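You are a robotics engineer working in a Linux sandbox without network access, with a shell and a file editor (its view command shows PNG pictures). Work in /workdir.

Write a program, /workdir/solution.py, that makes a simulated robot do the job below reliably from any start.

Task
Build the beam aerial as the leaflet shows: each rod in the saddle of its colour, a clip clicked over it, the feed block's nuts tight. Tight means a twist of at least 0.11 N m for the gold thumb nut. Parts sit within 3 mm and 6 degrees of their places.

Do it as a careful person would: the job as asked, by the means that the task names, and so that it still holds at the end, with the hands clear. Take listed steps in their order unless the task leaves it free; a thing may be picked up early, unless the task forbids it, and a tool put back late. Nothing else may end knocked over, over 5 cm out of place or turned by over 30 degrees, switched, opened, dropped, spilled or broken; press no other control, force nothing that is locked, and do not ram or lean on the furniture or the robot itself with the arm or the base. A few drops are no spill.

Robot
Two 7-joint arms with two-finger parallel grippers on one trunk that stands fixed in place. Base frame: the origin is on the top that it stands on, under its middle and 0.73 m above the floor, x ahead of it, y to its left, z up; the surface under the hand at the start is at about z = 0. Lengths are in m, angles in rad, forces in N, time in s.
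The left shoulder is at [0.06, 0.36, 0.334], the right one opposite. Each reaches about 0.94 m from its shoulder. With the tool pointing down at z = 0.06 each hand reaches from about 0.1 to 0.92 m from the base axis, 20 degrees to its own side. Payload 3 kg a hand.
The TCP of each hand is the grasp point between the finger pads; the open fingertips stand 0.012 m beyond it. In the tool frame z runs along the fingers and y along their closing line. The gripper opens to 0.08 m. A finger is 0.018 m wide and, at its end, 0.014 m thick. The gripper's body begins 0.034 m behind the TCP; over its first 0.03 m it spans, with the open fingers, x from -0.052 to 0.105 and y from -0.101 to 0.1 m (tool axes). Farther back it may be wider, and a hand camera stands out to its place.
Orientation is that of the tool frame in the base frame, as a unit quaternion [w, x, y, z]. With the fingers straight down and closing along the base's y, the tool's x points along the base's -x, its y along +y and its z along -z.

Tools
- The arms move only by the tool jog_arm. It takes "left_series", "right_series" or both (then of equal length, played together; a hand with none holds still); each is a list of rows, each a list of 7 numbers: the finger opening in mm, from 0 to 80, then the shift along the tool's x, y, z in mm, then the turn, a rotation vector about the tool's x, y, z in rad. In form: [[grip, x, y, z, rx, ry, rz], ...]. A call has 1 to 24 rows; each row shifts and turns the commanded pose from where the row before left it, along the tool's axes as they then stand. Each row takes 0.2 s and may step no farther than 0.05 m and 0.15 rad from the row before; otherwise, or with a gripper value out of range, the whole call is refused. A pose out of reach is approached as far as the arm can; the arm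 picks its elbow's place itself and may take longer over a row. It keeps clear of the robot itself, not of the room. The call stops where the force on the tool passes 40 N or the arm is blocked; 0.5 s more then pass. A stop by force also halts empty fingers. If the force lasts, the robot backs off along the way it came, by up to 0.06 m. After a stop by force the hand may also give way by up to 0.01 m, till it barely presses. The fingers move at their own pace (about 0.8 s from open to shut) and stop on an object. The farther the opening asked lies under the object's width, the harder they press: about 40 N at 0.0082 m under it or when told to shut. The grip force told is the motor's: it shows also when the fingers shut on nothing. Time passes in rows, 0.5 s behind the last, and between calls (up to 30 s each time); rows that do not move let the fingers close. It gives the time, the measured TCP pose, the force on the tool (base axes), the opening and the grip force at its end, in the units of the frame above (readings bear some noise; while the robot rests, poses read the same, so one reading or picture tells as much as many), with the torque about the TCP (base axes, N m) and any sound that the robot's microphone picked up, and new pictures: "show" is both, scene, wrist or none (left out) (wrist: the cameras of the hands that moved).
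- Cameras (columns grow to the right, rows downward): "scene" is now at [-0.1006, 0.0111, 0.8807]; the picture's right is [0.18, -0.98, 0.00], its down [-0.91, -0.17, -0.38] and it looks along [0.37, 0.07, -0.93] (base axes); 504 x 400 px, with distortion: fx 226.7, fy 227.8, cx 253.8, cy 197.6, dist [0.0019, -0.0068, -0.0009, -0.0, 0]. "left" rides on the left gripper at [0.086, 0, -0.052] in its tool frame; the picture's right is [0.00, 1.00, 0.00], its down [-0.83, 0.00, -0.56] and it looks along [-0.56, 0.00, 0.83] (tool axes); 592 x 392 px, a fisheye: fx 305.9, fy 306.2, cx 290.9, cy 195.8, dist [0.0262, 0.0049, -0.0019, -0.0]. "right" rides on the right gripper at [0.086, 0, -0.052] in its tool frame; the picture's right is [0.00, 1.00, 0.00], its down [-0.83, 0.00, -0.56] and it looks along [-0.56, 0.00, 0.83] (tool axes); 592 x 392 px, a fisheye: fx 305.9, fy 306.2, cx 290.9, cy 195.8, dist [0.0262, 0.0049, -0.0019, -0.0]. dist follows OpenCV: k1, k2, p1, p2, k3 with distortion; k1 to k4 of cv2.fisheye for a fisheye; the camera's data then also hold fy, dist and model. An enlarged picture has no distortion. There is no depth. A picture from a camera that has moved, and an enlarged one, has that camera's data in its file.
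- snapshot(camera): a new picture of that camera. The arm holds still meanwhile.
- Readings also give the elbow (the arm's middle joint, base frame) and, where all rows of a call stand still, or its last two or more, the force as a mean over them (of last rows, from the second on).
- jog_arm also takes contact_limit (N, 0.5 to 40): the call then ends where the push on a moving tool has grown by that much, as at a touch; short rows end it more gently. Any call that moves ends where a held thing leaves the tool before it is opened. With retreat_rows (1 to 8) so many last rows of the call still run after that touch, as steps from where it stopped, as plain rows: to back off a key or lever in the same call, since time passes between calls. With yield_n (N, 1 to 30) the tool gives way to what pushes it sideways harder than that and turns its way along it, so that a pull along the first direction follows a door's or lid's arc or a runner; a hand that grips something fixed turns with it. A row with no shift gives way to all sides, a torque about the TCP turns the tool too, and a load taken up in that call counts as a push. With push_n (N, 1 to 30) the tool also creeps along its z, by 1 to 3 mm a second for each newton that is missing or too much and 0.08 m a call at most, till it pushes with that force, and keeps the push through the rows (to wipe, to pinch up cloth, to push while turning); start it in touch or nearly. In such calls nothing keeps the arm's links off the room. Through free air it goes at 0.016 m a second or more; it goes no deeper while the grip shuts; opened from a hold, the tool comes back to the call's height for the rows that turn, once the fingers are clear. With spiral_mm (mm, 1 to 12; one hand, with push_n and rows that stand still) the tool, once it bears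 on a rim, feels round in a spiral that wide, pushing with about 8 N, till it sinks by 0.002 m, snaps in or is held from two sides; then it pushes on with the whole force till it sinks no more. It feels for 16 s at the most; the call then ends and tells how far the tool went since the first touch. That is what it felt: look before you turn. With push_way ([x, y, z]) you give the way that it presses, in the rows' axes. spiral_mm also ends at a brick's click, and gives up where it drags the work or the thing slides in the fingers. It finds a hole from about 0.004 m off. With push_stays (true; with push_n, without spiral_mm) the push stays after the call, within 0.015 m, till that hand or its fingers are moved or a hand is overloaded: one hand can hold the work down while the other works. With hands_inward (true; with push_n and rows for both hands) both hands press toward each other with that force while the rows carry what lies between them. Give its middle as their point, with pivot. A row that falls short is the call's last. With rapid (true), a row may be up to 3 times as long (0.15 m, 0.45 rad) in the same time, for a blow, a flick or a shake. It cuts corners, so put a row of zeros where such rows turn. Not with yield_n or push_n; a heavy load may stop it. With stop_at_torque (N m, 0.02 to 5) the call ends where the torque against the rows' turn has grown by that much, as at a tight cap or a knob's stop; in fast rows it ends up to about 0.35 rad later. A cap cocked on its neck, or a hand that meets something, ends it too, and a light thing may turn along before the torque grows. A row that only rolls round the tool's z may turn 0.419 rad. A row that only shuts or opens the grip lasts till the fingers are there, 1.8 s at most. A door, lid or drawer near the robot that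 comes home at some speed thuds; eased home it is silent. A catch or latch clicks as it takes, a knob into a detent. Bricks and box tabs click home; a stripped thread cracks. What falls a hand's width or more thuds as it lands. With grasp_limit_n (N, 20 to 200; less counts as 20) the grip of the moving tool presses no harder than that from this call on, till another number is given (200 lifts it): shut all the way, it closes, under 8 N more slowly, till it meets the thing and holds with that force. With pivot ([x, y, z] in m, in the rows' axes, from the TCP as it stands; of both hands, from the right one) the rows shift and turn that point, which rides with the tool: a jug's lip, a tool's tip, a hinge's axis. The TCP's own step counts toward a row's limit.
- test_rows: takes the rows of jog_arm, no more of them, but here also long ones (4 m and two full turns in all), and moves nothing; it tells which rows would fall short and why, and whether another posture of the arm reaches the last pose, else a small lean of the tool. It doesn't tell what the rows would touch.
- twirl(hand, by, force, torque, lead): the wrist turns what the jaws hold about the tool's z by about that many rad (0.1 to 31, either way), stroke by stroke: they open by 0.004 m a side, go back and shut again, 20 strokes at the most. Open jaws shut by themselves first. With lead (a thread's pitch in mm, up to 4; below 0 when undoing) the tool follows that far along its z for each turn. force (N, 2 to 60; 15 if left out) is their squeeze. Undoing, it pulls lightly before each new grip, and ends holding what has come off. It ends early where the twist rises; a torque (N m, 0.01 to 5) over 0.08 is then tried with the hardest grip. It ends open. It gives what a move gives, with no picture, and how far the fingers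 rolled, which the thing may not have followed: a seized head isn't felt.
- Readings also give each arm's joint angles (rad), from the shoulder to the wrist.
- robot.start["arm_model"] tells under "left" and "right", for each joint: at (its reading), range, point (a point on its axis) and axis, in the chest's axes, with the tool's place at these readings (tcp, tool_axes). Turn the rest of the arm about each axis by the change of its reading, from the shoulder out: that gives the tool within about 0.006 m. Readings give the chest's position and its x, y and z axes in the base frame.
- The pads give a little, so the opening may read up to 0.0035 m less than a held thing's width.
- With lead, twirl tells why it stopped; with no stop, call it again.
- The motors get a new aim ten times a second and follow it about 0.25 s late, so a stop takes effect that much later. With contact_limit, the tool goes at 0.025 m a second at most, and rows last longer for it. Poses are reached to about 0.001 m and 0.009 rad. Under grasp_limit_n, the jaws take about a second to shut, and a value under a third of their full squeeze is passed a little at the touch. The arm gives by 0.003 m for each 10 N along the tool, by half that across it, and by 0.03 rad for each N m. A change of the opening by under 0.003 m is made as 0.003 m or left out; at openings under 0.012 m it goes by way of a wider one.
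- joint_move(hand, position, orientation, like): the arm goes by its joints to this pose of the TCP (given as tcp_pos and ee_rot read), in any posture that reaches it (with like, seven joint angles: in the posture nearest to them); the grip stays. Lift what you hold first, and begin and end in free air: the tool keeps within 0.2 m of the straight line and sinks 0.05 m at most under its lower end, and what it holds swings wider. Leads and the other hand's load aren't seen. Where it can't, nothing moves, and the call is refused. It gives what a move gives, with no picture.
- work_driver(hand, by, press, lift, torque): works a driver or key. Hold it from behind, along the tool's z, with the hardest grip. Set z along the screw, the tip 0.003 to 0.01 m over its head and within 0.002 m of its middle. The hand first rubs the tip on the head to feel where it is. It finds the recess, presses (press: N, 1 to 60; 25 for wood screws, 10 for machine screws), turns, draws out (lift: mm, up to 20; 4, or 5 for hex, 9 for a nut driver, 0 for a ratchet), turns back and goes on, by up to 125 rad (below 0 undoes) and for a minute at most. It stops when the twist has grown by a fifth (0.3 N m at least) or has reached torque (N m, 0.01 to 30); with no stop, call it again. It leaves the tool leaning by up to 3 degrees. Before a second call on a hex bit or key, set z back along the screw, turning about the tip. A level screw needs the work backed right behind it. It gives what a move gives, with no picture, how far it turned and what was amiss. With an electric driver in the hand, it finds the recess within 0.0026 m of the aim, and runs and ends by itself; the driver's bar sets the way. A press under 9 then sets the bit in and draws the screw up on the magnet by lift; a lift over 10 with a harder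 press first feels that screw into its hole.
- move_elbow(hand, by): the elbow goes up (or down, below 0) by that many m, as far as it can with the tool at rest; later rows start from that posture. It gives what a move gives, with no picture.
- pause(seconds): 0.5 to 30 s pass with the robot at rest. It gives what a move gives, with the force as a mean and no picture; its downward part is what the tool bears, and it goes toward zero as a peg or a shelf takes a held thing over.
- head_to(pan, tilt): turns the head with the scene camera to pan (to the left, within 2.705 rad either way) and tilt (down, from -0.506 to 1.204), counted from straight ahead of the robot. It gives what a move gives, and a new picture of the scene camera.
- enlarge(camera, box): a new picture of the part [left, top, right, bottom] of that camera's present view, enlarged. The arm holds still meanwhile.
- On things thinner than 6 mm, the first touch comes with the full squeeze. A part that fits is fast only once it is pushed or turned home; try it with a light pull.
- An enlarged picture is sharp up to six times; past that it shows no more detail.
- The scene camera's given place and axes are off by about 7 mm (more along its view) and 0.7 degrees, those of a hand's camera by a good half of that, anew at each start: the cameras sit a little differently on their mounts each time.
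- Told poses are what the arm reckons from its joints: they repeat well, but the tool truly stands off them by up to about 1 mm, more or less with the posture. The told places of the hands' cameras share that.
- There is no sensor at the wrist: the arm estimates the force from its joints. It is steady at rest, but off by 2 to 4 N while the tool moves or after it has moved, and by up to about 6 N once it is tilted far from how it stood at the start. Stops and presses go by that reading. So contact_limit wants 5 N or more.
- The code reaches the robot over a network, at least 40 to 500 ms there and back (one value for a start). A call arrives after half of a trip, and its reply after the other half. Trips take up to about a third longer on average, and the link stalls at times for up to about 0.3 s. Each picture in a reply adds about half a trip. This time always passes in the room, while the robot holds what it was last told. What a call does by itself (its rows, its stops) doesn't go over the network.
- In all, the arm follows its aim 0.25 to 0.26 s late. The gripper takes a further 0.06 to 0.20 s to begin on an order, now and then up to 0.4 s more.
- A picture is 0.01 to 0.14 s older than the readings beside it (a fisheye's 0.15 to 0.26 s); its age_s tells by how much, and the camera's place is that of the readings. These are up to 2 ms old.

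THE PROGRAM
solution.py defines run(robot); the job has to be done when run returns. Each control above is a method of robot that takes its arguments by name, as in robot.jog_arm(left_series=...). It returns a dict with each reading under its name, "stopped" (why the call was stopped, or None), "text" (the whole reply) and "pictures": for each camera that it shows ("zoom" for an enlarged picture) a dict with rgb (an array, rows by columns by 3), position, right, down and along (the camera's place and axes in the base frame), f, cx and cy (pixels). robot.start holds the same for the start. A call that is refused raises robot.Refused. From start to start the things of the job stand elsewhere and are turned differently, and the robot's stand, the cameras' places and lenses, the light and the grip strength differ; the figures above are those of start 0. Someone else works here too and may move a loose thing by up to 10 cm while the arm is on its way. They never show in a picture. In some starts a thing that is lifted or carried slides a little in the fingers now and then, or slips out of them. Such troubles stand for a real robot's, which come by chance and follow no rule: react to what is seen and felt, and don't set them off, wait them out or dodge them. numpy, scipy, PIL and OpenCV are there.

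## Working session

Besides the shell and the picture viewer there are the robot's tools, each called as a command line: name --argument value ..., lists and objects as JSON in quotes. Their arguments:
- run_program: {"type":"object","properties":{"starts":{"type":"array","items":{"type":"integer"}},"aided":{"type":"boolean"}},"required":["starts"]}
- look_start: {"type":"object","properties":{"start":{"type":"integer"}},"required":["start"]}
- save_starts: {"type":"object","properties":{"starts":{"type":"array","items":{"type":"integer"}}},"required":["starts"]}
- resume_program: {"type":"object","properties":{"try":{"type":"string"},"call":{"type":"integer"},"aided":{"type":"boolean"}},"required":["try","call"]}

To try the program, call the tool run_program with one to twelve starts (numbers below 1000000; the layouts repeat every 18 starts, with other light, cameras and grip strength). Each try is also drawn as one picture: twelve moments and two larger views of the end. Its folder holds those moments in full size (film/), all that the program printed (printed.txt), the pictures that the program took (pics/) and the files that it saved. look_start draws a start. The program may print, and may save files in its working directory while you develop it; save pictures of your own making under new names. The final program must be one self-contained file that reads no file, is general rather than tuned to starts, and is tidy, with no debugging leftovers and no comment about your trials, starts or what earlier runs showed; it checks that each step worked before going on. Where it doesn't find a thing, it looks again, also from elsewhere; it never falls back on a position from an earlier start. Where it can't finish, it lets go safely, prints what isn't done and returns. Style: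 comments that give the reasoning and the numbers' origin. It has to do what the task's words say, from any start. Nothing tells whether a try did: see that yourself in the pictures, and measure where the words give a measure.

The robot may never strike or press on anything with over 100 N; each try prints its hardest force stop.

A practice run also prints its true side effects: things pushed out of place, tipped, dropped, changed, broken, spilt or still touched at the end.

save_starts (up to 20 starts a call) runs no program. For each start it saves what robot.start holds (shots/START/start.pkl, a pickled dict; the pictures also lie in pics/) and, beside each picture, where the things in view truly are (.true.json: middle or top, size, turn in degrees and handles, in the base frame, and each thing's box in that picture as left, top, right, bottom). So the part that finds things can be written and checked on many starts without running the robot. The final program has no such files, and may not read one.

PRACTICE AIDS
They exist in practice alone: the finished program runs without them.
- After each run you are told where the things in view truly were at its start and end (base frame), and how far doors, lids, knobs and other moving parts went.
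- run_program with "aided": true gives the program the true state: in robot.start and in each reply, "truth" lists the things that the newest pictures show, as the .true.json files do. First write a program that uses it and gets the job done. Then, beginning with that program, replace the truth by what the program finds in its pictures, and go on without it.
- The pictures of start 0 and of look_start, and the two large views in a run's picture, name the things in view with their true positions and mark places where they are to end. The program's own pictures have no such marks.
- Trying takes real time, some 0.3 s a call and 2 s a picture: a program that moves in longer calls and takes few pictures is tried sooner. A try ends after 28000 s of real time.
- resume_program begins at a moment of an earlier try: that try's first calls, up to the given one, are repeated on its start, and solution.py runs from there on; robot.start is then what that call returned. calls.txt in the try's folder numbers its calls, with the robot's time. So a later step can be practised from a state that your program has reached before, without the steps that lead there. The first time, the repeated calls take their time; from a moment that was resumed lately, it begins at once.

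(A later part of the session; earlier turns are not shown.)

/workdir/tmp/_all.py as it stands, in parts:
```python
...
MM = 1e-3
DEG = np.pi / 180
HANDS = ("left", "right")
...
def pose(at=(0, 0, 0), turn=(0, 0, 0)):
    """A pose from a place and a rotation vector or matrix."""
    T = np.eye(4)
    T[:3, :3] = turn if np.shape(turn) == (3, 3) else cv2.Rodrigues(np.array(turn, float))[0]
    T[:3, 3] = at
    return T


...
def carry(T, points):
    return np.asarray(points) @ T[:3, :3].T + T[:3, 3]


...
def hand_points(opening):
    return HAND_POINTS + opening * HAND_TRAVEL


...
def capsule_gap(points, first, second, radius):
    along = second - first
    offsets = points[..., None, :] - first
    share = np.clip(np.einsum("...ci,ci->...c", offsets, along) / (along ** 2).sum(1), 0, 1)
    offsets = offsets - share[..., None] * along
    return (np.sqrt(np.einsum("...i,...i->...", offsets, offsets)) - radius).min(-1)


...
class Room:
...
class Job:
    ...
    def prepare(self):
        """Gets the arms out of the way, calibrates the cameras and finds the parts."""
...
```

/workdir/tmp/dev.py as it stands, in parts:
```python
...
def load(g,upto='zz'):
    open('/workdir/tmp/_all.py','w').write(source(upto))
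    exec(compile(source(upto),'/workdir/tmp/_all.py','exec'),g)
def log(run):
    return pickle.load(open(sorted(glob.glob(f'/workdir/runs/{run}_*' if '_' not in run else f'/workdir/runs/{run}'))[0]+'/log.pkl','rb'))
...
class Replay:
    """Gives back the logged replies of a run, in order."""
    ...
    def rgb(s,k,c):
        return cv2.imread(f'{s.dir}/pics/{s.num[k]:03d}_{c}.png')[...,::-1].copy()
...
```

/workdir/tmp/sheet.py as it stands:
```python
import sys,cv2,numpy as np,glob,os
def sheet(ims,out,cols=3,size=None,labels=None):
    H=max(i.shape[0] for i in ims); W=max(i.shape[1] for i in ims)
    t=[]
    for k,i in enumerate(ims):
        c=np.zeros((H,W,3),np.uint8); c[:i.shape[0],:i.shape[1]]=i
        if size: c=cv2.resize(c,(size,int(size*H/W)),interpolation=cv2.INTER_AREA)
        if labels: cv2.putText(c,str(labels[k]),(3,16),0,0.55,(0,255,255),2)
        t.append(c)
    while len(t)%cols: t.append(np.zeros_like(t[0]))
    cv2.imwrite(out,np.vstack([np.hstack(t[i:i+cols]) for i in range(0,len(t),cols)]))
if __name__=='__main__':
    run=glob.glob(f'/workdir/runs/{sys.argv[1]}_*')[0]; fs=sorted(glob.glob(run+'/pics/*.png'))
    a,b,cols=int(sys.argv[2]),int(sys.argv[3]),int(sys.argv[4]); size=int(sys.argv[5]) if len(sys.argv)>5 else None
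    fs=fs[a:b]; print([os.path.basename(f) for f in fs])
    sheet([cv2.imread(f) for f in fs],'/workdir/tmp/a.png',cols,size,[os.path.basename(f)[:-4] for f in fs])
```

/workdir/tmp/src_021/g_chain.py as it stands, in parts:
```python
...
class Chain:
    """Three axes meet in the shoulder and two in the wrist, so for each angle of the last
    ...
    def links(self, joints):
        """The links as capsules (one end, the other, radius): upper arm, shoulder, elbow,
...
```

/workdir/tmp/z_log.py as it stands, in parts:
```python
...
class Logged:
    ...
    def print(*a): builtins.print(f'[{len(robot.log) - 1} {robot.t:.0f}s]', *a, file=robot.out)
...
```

```bash
cd /workdir/tmp; cat > t50.py <<'E'
from dev import *
load(globals())
L=log('022_start10')
st=L[0][2]; chest=pose(st["chest position"], np.array(st["chest axes"]).T)
room=Room({h:Chain(st['arm_model'][h],chest) for h in HANDS})
for k in (163,164,170,171,176,177,186,187):
    n,a,r=L[k]
    w,x,y,z=r['right_ee_rot']; T=pose(r['right_tcp_pos'],Rotation.from_quat([x,y,z,w]).as_matrix())
    P=carry(T,hand_points(0.03)); g=capsule_gap(P,*room.trunk)
    f,s,rad=room.chains['right'].links(np.array(r['right_joint angles']))
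    lg=[round(min(capsule_gap(np.linspace(f[i],s[i],8),*room.trunk))-rad[i],3) for i in range(2,len(f))]
    print(k,n,len(a['right_series']),r['right_tcp_pos'],'gap',round(g.min(),3),P[g.argmin()].round(3),lg,r['right_joint angles'],r['stopped'], [l for l in r['text'].split('\n') if 'short' in l or 'reach' in l][:1])
E
python3 t50.py | cut -c1-330; sed -n 60,143p ../src/g_chain.py
```

```text
163 jog_arm 5 [0.1696, 0.2751, 0.0415] gap 0.038 [0.153 0.296 0.106] [np.float64(0.187), np.float64(0.142), np.float64(0.115), np.float64(0.084), np.float64(-0.014)] [0.569, 0.948, 0.763, 1.95, -0.332, 0.332, -1.279] None []
164 jog_arm 3 [0.164, 0.2805, 0.0281] gap 0.03 [0.147 0.302 0.092] [np.float64(0.187), np.float64(0.135), np.float64(0.108), np.float64(0.077), np.float64(-0.021)] [0.604, 0.977, 0.738, 1.922, -0.34, 0.316, -1.271] None ["right hand out of reach, approached as far as the arm can: row 3 (row 3: the arm would meet the robot's body
170 jog_arm 6 [0.1684, 0.2737, 0.0402] gap 0.038 [0.14  0.281 0.103] [np.float64(0.187), np.float64(0.119), np.float64(0.08), np.float64(0.084), np.float64(-0.013)] [0.805, 0.801, 0.567, 1.988, 0.223, 0.243, -1.389] None []
171 jog_arm 3 [0.163, 0.2794, 0.0251] gap 0.03 [0.135 0.286 0.088] [np.float64(0.184), np.float64(0.112), np.float64(0.073), np.float64(0.075), np.float64(-0.022)] [0.834, 0.845, 0.552, 1.957, 0.213, 0.227, -1.382] None ["right hand out of reach, approached as far as the arm can: row 3 (row 3: the arm would meet the robot's body
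176 jog_arm 5 [0.1683, 0.2735, 0.0412] gap 0.037 [0.147 0.291 0.105] [np.float64(0.187), np.float64(0.13), np.float64(0.097), np.float64(0.084), np.float64(-0.013)] [0.749, 0.824, 0.609, 2.021, 0.035, 0.166, -0.967] None []
177 jog_arm 3 [0.1638, 0.2788, 0.0292] gap 0.03 [0.143 0.296 0.093] [np.float64(0.187), np.float64(0.124), np.float64(0.091), np.float64(0.077), np.float64(-0.02)] [0.778, 0.857, 0.59, 1.993, 0.028, 0.152, -0.962] None ["right hand out of reach, approached as far as the arm can: row 3 (row 3: the arm would meet the robot's body;
186 jog_arm 5 [0.1716, 0.2798, 0.0416] gap 0.037 [0.16  0.31  0.103] [np.float64(0.187), np.float64(0.147), np.float64(0.124), np.float64(0.082), np.float64(-0.016)] [0.361, 1.264, 1.054, 1.775, -0.798, 0.731, -0.96] None []
187 jog_arm 3 [0.1653, 0.2827, 0.0284] gap 0.03 [0.154 0.313 0.09 ] [np.float64(0.187), np.float64(0.141), np.float64(0.119), np.float64(0.076), np.float64(-0.022)] [0.387, 1.283, 1.031, 1.758, -0.806, 0.712, -0.956] None ["right hand out of reach, approached as far as the arm can: row 3 (row 3: the arm would meet the robot's bo
        """The tool's pose, and a point on each joint's axis with the axis; also for stacks."""
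        R, p, points, axes = np.eye(3), np.zeros(joints.shape[:-1] + (3,)), [], []
        for k in range(7):
            points.append(R @ self.points[k] + p)
            R = R @ spun(self.axes[k], joints[..., k] - self.at[k])
            axes.append(R @ self.axes[k])
            p = points[k] - R @ self.points[k]
        tool = np.zeros(joints.shape[:-1] + (4, 4))
        tool[..., :3, :3], tool[..., :3, 3], tool[..., 3, 3] = R, p, 1
        return tool @ self.tool, np.stack(points, -2), np.stack(axes, -2)

    def postures(self, T, lasts):
        """All postures that reach T with one of these angles of the last joint."""
        a, (shoulder, elbow, wrist, flange) = self.axes, self.points[[0, 3, 5, 6]]
        last, branch = np.tile(lasts - self.at[6], 2), np.repeat((-1, 1), len(lasts))
        whole = T @ inverse(self.tool)
        R = whole[:3, :3] @ spun(a[6], -last)
        arm = carry(whole, flange) + R @ (wrist - flange) - shoulder
        # The elbow sets the length from shoulder to wrist, the wrist turns the hand against that
        # line, and the shoulder turns it all into place.
        u, v = wrist - elbow, shoulder - elbow
        along = (u @ a[3]) * (v @ a[3])
        cos = ((u @ u + v @ v - (arm * arm).sum(1)) / 2 - along) / (
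            norm(crossing(a[3]) @ u) * norm(crossing(a[3]) @ v))
        bend = angle_about(a[3], u, v) - np.arccos(np.where(np.abs(cos) <= 1, cos, np.nan))
        fifth, sixth = two_turns(a[4], a[5], applied(R.transpose(0, 2, 1), -arm),
                                 spun(a[3], -bend) @ v - u, branch)
        R = R @ spun(a[5], -sixth) @ spun(a[4], -fifth) @ spun(a[3], -bend)
        found = []
        for branch in (-1, 1):
            first, second = two_turns(a[0], a[1], a[2], R @ a[2], branch)
            third = angle_about(a[2], a[3], spun(a[1], -second) @ spun(a[0], -first) @ R @ a[3])
            found.append(np.column_stack([first, second, third, bend, fifth, sixth, last]))
        found = (np.vstack(found) + self.at - self.low) % (2 * np.pi) + self.low
        return found[self.spare(found) > 0]

    def follow(self, joints, T):
        """The joints that reach T with the least motion, as rows of jog_arm do, or None."""
        for _ in range(8):
            tool, points, axes = self.forward(joints)
            error = np.r_[(T - tool)[:3, 3], cv2.Rodrigues(T[:3, :3] @ tool[:3, :3].T)[0][:, 0]]
            if norm(error) < 2e-3:
                return joints
            J = np.vstack([np.cross(axes, tool[:3, 3] - points).T, axes.T])
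            step = J.T @ np.linalg.solve(J @ J.T + 1e-5 * np.eye(6), error)
            joints = joints + step * min(1, 0.5 / np.abs(step).max())
        return None

    def links(self, joints):
        """The links as capsules (one end, the other, radius): upper arm, shoulder, elbow,
        forearm, wrist, last link, hand. Sizes are read off pictures of the arm."""
        tool, points, axes = self.forward(joints)
        p, a = np.moveaxis(points, -2, 0), np.moveaxis(axes, -2, 0)
        forearm = a[4] * ((p[3] - p[5]) * a[4]).sum(-1, keepdims=True)
        tcp, back = tool[..., :3, 3], -tool[..., :3, 2]
        ends = [(p[0], p[2]), (p[0] - 0.065 * a[1], p[0] + 0.065 * a[1]),
                (p[3] - 0.06 * a[3], p[3] + 0.06 * a[3]), (p[5] + 0.85 * forearm, p[5]),
                (p[5] - 0.065 * a[5], p[5] + 0.065 * a[5]), (tcp + 0.15 * back, tcp + 0.22 * back),
                (tcp + 0.07 * back, tcp + 0.1 * back)]
        first, second = (np.stack(end, -2) for end in zip(*ends))
        return first, second, np.array([0.065, 0.065, 0.065, 0.065, 0.055, 0.05, 0.11])

    def strain(self, joints):
        """How awkward postures are: the elbow swung out from above the line from shoulder to
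        wrist, the upper arm and the forearm twisted, a joint near its stop, little agility."""
        points = self.forward(joints)[1]
        line = unit(points[..., 5, :] - self.shoulder)
        elbow, up = (unit(np.cross(line, v)) for v in (points[..., 3, :] - self.shoulder, UP))
        swing = np.arccos(np.clip((elbow * up).sum(-1), -1, 1))
        flipped = ramp(np.abs(joints[..., 2]), 1.5, 1.9)  # the arm reaches back over its shoulder
        return (1.2 * swing ** 2 + 0.04 * joints[..., 2] ** 2 + 0.2 * joints[..., 4] ** 2
                + ramp(self.spare(joints), 0.3, 0) ** 2 + ramp(self.agility(joints), 0.2, 0.08) ** 2
                + 5 * flipped)

    def agility(self, joints):
        """The tool's least motion for a unit of the joints', with 0.3 m counted as a rad. Under
        0.1 the arm follows its rows poorly and misreads the force."""
        tool, points, axes = self.forward(joints)
        moves = np.concatenate([np.cross(axes, tool[..., None, :3, 3] - points) / 0.3, axes], -1)
        return np.linalg.svd(moves, compute_uv=False)[..., -1]

    def spare(self, joints):
        """The angle left to the nearest stop."""
        return np.minimum(joints - self.low, self.high - joints).min(-1)
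```

View /workdir/runs/022_start10/film.png

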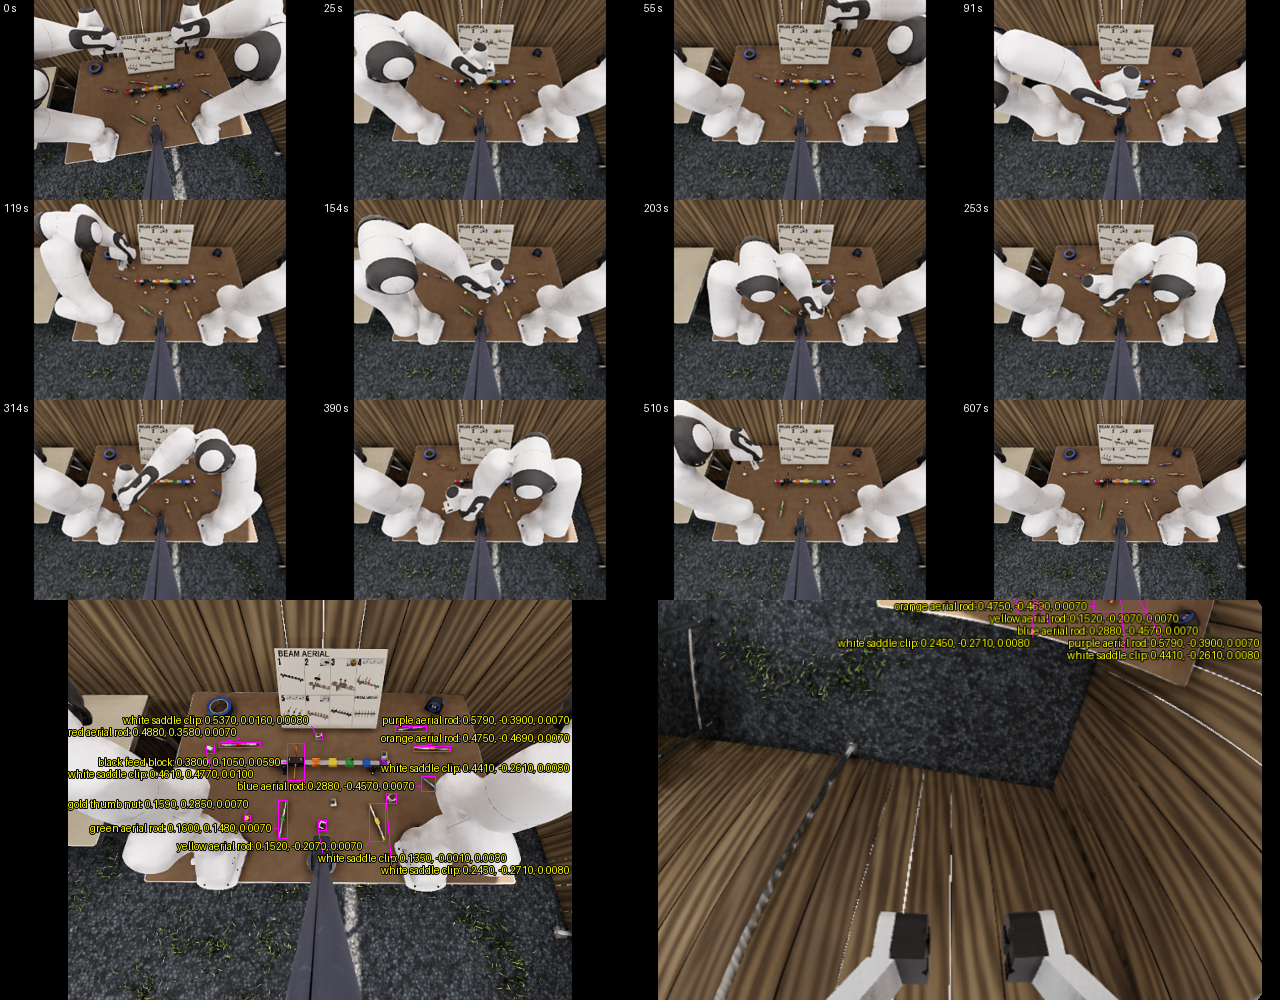

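```bash
cd /workdir/tmp; cat > t51.py <<'E'
from dev import *
load(globals())
rows=[]
for d in sorted(glob.glob('/workdir/runs/0[12]*_start*')):
    if not os.path.exists(d+'/log.pkl'): continue
    L=pickle.load(open(d+'/log.pkl','rb')); st=L[0][2]
    chest=pose(st["chest position"], np.array(st["chest axes"]).T)
    room=Room({h:Chain(st['arm_model'][h],chest) for h in HANDS})
    for k,(n,a,r) in enumerate(L):
        if isinstance(r,str) or n!='jog_arm': continue
        h='left' if 'left_series' in a else 'right'
        w,x,y,z=r[h+'_ee_rot']; T=pose(r[h+'_tcp_pos'],Rotation.from_quat([x,y,z,w]).as_matrix())
        H=hand_points(r[h+'_gripper_width']); P=carry(T,H)
        g=np.array([capsule_gap(P,*[c[i:i+1] for c in room.trunk]) for i in range(7)])
        i,j=np.unravel_index(g.argmin(),g.shape)
        blocked="meet the robot" in r['text']
        if g.min()<0.045 or blocked: rows.append((i,blocked,round(g.min()*1000),tuple((H[j]/MM).round().astype(int).tolist()),h[0],os.path.basename(d),k,round(np.arcsin(T[2,0])/DEG)))
seen=set()
for r in sorted(rows,key=lambda r:(r[0],r[2])):
    key=(r[0],r[1],r[5],r[3])
    if key in seen or (not r[1] and r[2]>34): continue
    seen.add(key); print(*r)
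E
python3 t51.py | head -50
cat > t52.py <<'E'
from dev import *
import resource
load(globals())
R=Replay('022_start0'); job=Job(R)
import builtins; print=lambda *a:None
rss=lambda: resource.getrusage(0).ru_maxrss//1024
builtins.print('loaded',rss())
try: job.prepare()
except Exception as e: builtins.print(repr(e))
s=job.sight.surveys[0]; builtins.print('prepared',rss(),s.view.rgb.shape,sum(m.nbytes for m in [*s.maps.values(),*s.whole.values()])>>20)
E
OMP_NUM_THREADS=1 python3 t52.py
```

```text
loaded 127
prepared 351 (708, 1675, 3) 108Traceback (most recent call last):
  File "/workdir/tmp/t51.py", line 6, in <module>
    L=pickle.load(open(d+'/log.pkl','rb')); st=L[0][2]
                                               ~~~~^^^
IndexError: tuple index out of range
```

```bash
cd /workdir/tmp; sed -i "s/L=pickle.load(open(d+'\/log.pkl','rb')); st=L\[0\]\[2\]/L=pickle.load(open(d+'\/log.pkl','rb'))\n    if len(L[0])<3: continue\n    st=L[0][2]/" t51.py; python3 t51.py | head -50
```

```text
0 False 26 (20, 103, -34) r 020_start370 303 50
0 False 27 (-30, -105, -80) l 019_start3 438 50
0 False 28 (109, -13, -80) r 017_start7 67 -25
0 False 34 (109, -13, -48) r 017_start7 34 -15
1 False 25 (20, 103, -34) r 019_start9 476 0
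1 False 25 (20, 103, -49) r 019_start9 478 0
1 False 25 (20, 103, -34) r 020_start360 88 0
1 False 25 (20, 103, -49) r 020_start360 89 0
1 False 26 (20, -103, -34) l 020_start371 157 18
1 False 26 (-20, 103, -34) r 021_start477 444 0
1 False 26 (-20, 103, -49) r 021_start477 445 0
1 False 27 (-30, -105, -110) r 017_start2 319 50
1 False 27 (20, 69, -34) r 017_start7 89 18
1 False 27 (-52, 15, -44) l 019_start6 328 -15
1 False 27 (-20, 103, -34) r 019_start9 435 0
1 False 27 (-20, 103, -49) r 019_start9 436 0
1 False 27 (15, 105, -80) l 020_start362 344 50
1 False 27 (20, 69, -34) r 020_start367 35 18
1 False 27 (-52, 15, -61) l 021_start390 136 0
1 False 27 (75, 13, -48) r 021_start403 35 18
1 False 28 (-30, -105, -80) l 017_start1 76 18
1 False 28 (0, 105, -80) l 020_start362 343 50
1 False 28 (-52, 15, -44) l 020_start372 189 0
1 False 28 (-52, 15, -61) l 020_start372 190 0
1 False 28 (-30, 105, -95) l 020_start374 357 50
1 False 28 (0, 105, -80) l 020_start377 439 50
1 False 28 (109, 13, -48) r 021_start390 172 0
1 False 29 (-30, -105, -80) l 019_start3 437 50
1 False 29 (20, -103, -34) l 019_start5 408 18
1 False 29 (109, 13, -48) r 020_start372 226 0
1 False 29 (-20, 103, -49) l 020_start377 438 50
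1 False 29 (-52, 15, -44) l 021_start390 135 0
1 False 30 (-30, -105, -95) r 017_start2 318 50
1 False 31 (-30, -105, -80) l 017_start7 871 0
1 False 32 (-52, 15, -61) r 019_start5 455 0
1 False 32 (109, 13, -48) l 019_start8 456 0
1 False 32 (30, 105, -80) r 020_start375 53 -15
1 False 32 (-7, 103, -34) l 020_start377 390 50
1 False 32 (20, 103, -49) l 020_start377 391 50
1 False 32 (-52, -15, -44) r 021_start429 469 -15
1 False 32 (20, 103, -49) l 021_start464 437 50
1 False 32 (-20, -103, -34) l 021_start489 117 0
1 False 32 (-20, -103, -49) l 021_start489 118 0
1 False 32 (-52, -15, -44) r 021_start501 471 -15
1 False 33 (-30, 105, -125) l 017_start0 553 50
1 False 33 (-52, -15, -44) r 020_start375 530 -15
1 False 34 (-45, -90, -108) l 017_start1 602 18
1 False 34 (-45, -90, -108) l 017_start2 171 18
1 False 34 (-30, 105, -125) l 019_start5 428 50
1 False 34 (20, -103, -49) l 020_start377 448 0
```

```bash
cd /workdir/tmp; python3 t51.py | awk '$2=="True" || $1>1' | head -40; sed -n 1,58p ../src/g_chain.py | head -70 | grep -n "shoulder" | head
```

```text
3 False 26 (30, -105, -95) r 017_start1 494 -30
3 False 26 (-30, -105, -125) r 019_start4 172 0
3 False 26 (30, -105, -125) r 020_start361 448 -15
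3 False 27 (30, -105, -125) r 021_start379 452 -15
3 False 29 (30, -105, -125) r 017_start1 495 -15
3 False 29 (30, 105, -110) r 021_start416 259 50
3 True 30 (-52, -15, -44) r 019_start6 469 -15
3 False 30 (-30, 105, -80) r 021_start416 255 50
3 True 30 (-52, -15, -44) r 022_start10 164 -28
3 True 30 (-52, 15, -44) r 022_start10 171 -28
3 False 32 (20, -103, -34) r 017_start7 52 16
3 False 34 (-52, -15, -44) r 019_start6 467 -15
3 False 34 (109, 13, -80) r 020_start376 507 0
4 False 26 (20, -103, -34) r 017_start7 45 17
4 False 32 (-20, 103, -34) r 017_start7 35 -15
4 False 34 (-30, 105, -80) r 020_start373 253 18
4 False 34 (-30, 105, -80) r 021_start391 293 18
5 False 25 (-30, -105, -80) r 021_start390 189 -15
5 False 26 (-30, -105, -80) r 020_start372 239 -15
5 False 26 (-20, -103, -34) l 020_start377 371 -28
5 False 27 (30, -105, -125) l 019_start5 55 -30
5 False 27 (-30, -105, -95) r 020_start372 243 -15
5 False 28 (30, 105, -95) l 017_start2 163 18
5 False 28 (15, 105, -80) l 017_start2 165 18
5 False 28 (109, 13, -80) l 017_start7 253 0
5 True 28 (109, 0, -48) l 020_start367 406 0
5 False 28 (109, 0, -48) l 020_start367 407 0
5 False 28 (-30, -105, -125) l 020_start373 525 0
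5 False 28 (-20, -103, -34) l 020_start374 384 -28
5 True 29 (-52, 0, -44) l 017_start2 75 -28
5 True 29 (-52, -15, -44) l 017_start2 87 -28
5 True 29 (-52, 15, -44) l 017_start2 98 -28
5 False 29 (109, 13, -48) l 017_start7 250 0
5 False 29 (20, 103, -34) l 019_start3 110 18
5 True 29 (-52, -15, -44) l 019_start8 474 -28
5 False 29 (-52, -15, -44) l 019_start8 488 -28
5 False 29 (-30, -105, -125) l 020_start370 427 18
5 False 29 (20, 103, -34) l 021_start489 104 18
5 False 30 (-52, -15, -44) l 017_start2 134 -27
5 False 30 (109, -13, -80) l 017_start7 141 0
46:    """Three axes meet in the shoulder and two in the wrist, so for each angle of the last
57:        self.shoulder = self.points[0]
```

```bash
cd /workdir; cat src/d_fit.py; sed -n 1,101p src/c_view.py
```

```text
EDGE = 0.07  # Grain changes the log colour by about 0.02, a true edge by 0.1 or more.


def nudged(T, axes, step):
    """T after a shift and a turn about its own origin, both along the given axes."""
    return pose(T[:3, 3] + axes @ step[:3], turn(*(axes @ step[3:]))[:3, :3] @ T[:3, :3])


class Edges:
    """Where a picture has edges near those of a shape. Offsets are in pixels along the normals."""

    def __init__(self, view, solids, T, axes, spread, blockers, most=600):
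        self.view = view
        found = edges_seen(view, solids, T, blockers)
        chosen = np.random.default_rng(0).permutation(len(found[0]))[:most]
        self.points, self.normals, self.outline = (a[chosen] for a in found)
        self.weights = np.where(self.outline, 1.0, 0.6)
        if len(self.points) < 12:
            return
        self.pixels = view.project(carry(T, self.points))
        self.slopes = np.column_stack([self.offsets(nudged(T, axes, 1e-3 * step)) * 1e3
                                       for step in np.diag(spread)])
        self.fine = max(0.9, 0.15 * MM * view.scale(carry(T, self.points.mean(0))))
        self.reach = int(min(110, np.abs(self.slopes).sum(1).max() + 4 * self.fine))
        steps = np.arange(-self.reach - 2, self.reach + 3)
        line = self.pixels[:, None] + steps[:, None] * self.normals[:, None]
        aside = 1.3 * self.normals[:, None, ::-1] * [1, -1]
        left, middle, right = (view.profile(line + k * aside) for k in (-1, 0, 1))
        colours = (left + middle + right) / 3
        # An edge that crosses the line at a slant changes the colour sideways too: take that off.
        change = norm(colours[:, 2:] - colours[:, :-2]) - 0.6 * norm(right - left)[:, 1:-1]
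        before, here, after = change[:, :-2], change[:, 1:-1], change[:, 2:]
        peak = (here >= before) & (here > after) & (here > 0)
        self.strength = np.where(peak, here ** 2 / (here ** 2 + EDGE ** 2), 0).astype(np.float32)
        self.sharp = np.where(peak, here, 0)
        self.places = steps[2:-2] + np.where(
            peak, 0.5 * (after - before) / np.maximum(2 * here - before - after, 1e-6), 0)

    def offsets(self, T):
        return ((self.view.project(carry(T, self.points)) - self.pixels) * self.normals).sum(1)

    def search(self):
        """The step, in units of the spread, that puts most edges on edges: a cloud of guesses
        is narrowed round the best, while the edges are blurred less and less."""
        rng = np.random.default_rng(0)
        free = norm(self.slopes.T) > 0
        typical = np.sqrt((self.slopes ** 2).sum(1).mean())
        guesses = rng.uniform(-1, 1, (4000, 6)) * free
        rows = np.arange(len(self.points))
        for size in (0.1, 0.06, 0.035, 0.02, 0.01):
            width = max(self.fine, size * typical)
            spill = np.exp(-0.5 * (np.arange(-int(3 * width), int(3 * width) + 1) / width) ** 2)
            table = np.minimum(cv2.filter2D(self.strength, -1, spill[None],
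                                            borderType=cv2.BORDER_CONSTANT), 1)
            columns = np.clip(np.rint(guesses @ self.slopes.T) + self.reach, 0, 2 * self.reach)
            scores = table[rows, columns.astype(int)] @ self.weights / self.weights.sum()
            best = guesses[np.argsort(0.01 * (guesses ** 2).sum(1) - scores)[:60]]
            guesses = np.vstack([best, np.repeat(best, 25, 0)
                                 + rng.normal(0, 1.5 * size, (1500, 6)) * free]).clip(-1.1, 1.1)
        return best[0]

    def match(self, offsets, width):
        """For each point the picture's edge that is strongest and nearest, and its worth."""
        near = np.exp(-0.5 * ((self.places - offsets[:, None]) / width) ** 2)
        rows, columns = np.arange(len(near)), (np.sqrt(self.sharp) * near).argmax(1)
        return self.places[rows, columns], self.strength[rows, columns] * near[rows, columns]


def fit(view, solids, T, spread, axes=np.eye(3), blockers=()):
    """Moves a shape from T onto its edges in the picture, by up to spread (three shifts and
    three turns along the axes). Gives the pose and the share of its outline that was found."""
    spread = np.array(spread, float)
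    edges = Edges(view, solids, T, axes, spread, blockers)
    if len(edges.points) < 12:
        return T, 0.0
    start, step = T, edges.search()
    # The search was linear in the step, so take the edges anew where it ended.
    edges = Edges(view, solids, nudged(start, axes, step * spread), axes, spread, blockers)
    if len(edges.points) < 12:
        return T, 0.0
    for width in edges.fine * np.array([3, 2.5, 2, 2, 1.5, 1.5, 1.5]):
        offsets = edges.offsets(nudged(start, axes, step * spread))
        places, worth = edges.match(offsets, width)
        # Points on one edge err together, so all of them count as about 20 measurements.
        weighted = edges.slopes.T * worth * edges.weights * 20 / len(worth) / edges.fine ** 2
        step = step + np.linalg.solve(weighted @ edges.slopes + 4 * np.eye(6),
                                      weighted @ (places - offsets) - 4 * step)
    T = nudged(start, axes, step * spread)
    worth = edges.match(edges.offsets(T), 2 * edges.fine)[1]
    return T, float(worth[edges.outline].mean()) if edges.outline.any() else 0.0


def calibrate(views, poses, blockers, boom=None):
    """The true camera's pose in the told one, and the boom's pose if that isn't given, from one
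    camera's views of the boom and the boom's pose as fitted in each of them alone."""
    tiny = np.full(6, 1e-4)
    seen = [Edges(v, SHAPES["boom"], T, np.eye(3), tiny, b)
            for v, T, b in zip(views, poses, blockers)]
    matches = [e.match(np.zeros(len(e.points)), 2 * e.fine) for e in seen]
    # How far off things may be: the camera on its mount (a hand's camera about half as much as
    # the head's), the boom (it stands level on the bench), and the arm in each view.
    if boom is None:
        sigma = [[4 * MM] * 3, [0.35 * DEG] * 3, [10 * MM, 10 * MM, 0.4 * MM], [0.02 * DEG] * 2, [3 * DEG]]
        boom = pose(poses[0][:3, 3] * [1, 1, 0], (0, 0, bearing(poses[0][:3, 0])))
    else:
        sigma = [[5 * MM, 5 * MM, 9 * MM], [0.5 * DEG] * 3, [0.2 * MM] * 3, [0.02 * DEG] * 3]
    sigma = np.concatenate(sigma + [[0.25 * MM] * 3, [0.03 * DEG] * 3] * len(views))

    def unpack(x):
        x = (x * sigma).reshape(-1, 6)
        return pose(x[0, :3], x[0, 3:]), nudged(boom, np.eye(3), x[1]), x[2:]

    def misfit(x):
        fix, placed, slack = unpack(x)
        out = [x]
        for e, (places, worth), off in zip(seen, matches, slack):
            T = e.view.camera @ inverse(e.view.told @ fix @ pose(off[:3], off[3:])) @ placed
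            out.append((e.offsets(T) - places) / e.fine * np.sqrt(worth * 60 / len(worth)))
        return np.concatenate(out)

    return unpack(least_squares(misfit, np.zeros(len(sigma))).x)[:2]

# ----------------------------------------------------------------------------------------
# Pictures, and fitting a shape's edges to them.
# ----------------------------------------------------------------------------------------

class View:
    """A picture with its camera; fix is the pose of the true camera in the told one."""

    def __init__(self, picture, fix=None):
        self.picture = picture
        axes = np.column_stack([picture[k] for k in ("right", "down", "along")])
        self.told = pose(picture["position"], Rotation.from_matrix(axes).as_matrix())
        self.camera = self.told if fix is None else self.told @ fix
        self.f = np.array([picture["f"], picture.get("fy", picture["f"])])
        self.centre = np.array([picture["cx"], picture["cy"]])
        self.rgb = np.asarray(picture["rgb"])
        self.size = np.array(self.rgb.shape[1::-1])
        self.smooth = None

    @property
    def eye(self):
        return self.camera[:3, 3]

    def project(self, points):
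        local = (points - self.eye) @ self.camera[:3, :3]
        model, k = self.picture.get("model"), self.picture.get("dist")
        if model == "fisheye":
            r = np.maximum(norm(local[..., :2]), 1e-9)
            a = np.minimum(np.arctan2(r, local[..., 2]), 1.5)
            flat = local[..., :2] * (a * np.polyval([*k[::-1], 1], a * a) / r)[..., None]
        else:
            flat = local[..., :2] / np.maximum(local[..., 2:], 1e-4)
            if model:  # The tangential terms move a point by under a pixel and are left out.
                r2 = np.minimum((flat ** 2).sum(-1, keepdims=True), 3)
                flat = flat * np.polyval([k[4], k[1], k[0], 1], r2)
        return flat * self.f + self.centre

    def shows(self, pixels, margin=2):
        return ((pixels >= margin) & (pixels <= self.size - 1 - margin)).all(-1)

    def scale(self, point):
        """Pixels to the metre at that point."""
        across = unit(np.cross(point - self.eye, self.camera[:3, 1]))
        return norm(self.project(point + MM * across) - self.project(point)) / MM

    def profile(self, pixels):
        """Colours at the pixels, as lightness and two colour differences of like weight."""
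        if self.smooth is None:
            mix = np.array([[0.3, 0.5, 0.2], [1.0, -1.0, 0.0], [-0.4, -0.4, 0.8]], np.float32)
            self.smooth = cv2.GaussianBlur(np.log(self.rgb.astype(np.float32) + 25) @ mix.T,
                                           (0, 0), 0.8)
        return cv2.remap(self.smooth, pixels.astype(np.float32), None, cv2.INTER_LINEAR,
                         borderMode=cv2.BORDER_REPLICATE)


def hidden(eye, points, things):
    """Which points the things, pairs of (solids, pose), hide from the eye."""
    out = np.zeros(len(points), bool)
    rays = unit(points - eye)
    for solids, T in things:
        middles = carry(T, [solid.middle for solid in solids]) - eye
        off_ray = (middles ** 2).sum(1)[:, None] - (middles @ rays.T) ** 2
        near = off_ray < np.array([solid.reach for solid in solids])[:, None] ** 2
        for k in np.nonzero(near.any(1))[0]:
            own = (np.vstack([eye, points[near[k]]]) - T[:3, 3]) @ T[:3, :3]
            out[near[k]] |= solids[k].hides(own[0], own[1:])
    return out


def edges_from(eye, solids, T, blockers=()):
    """Points on the shape's edges that are in sight from the eye, the edges' directions, the way
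    out across them (all in the shape's frame), and which are on an outline, not a crease."""
    own_eye, found = carry(inverse(T), eye), []
    for solid in solids:
        sight = unit(own_eye - solid.points)
        front1, front2 = (sight * solid.n1).sum(1) > 0, (sight * solid.n2).sum(1) > 0
        outline = front1 != front2
        keep = outline | (front1 & front2 & ((solid.n1 * solid.n2).sum(1) < 0.8))
        keep &= np.abs((solid.along * sight).sum(1)) < 0.95
        found.append(np.column_stack([solid.points, solid.along, sight, solid.n1 + solid.n2, outline,
                                      np.full(len(keep), solid.radius)])[keep])
    points, along, sight, out, outline, radius = np.hsplit(np.vstack(found), [3, 6, 9, 12, 13])
    side = unit(np.cross(along, sight))
    side *= np.sign((side * out).sum(1, keepdims=True))
    points = points + radius * np.where(outline, side, unit(out))
    keep = ~hidden(eye, carry(T, points), [(solids, T), *blockers])
    return points[keep], along[keep], side[keep], outline[keep, 0] > 0


def edges_seen(view, solids, T, blockers=()):
    """The points on edges that the view shows, the edges' normals in the picture, and which are
    on an outline."""
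    found = edges_from(view.eye, solids, T, blockers)
    shown = view.shows(view.project(carry(T, found[0])), 4)
    points, along, side, outline = (column[shown] for column in found)
    pixels = view.project(carry(T, points))
    tangent = unit(view.project(carry(T, points + 0.2 * MM * along)) - pixels)
    normals = tangent[:, ::-1] * [1, -1]
    outward = view.project(carry(T, points + 0.2 * MM * side)) - pixels
    normals *= np.where((normals * outward).sum(1) < 0, -1, 1)[:, None]
    return points, normals, outline
```

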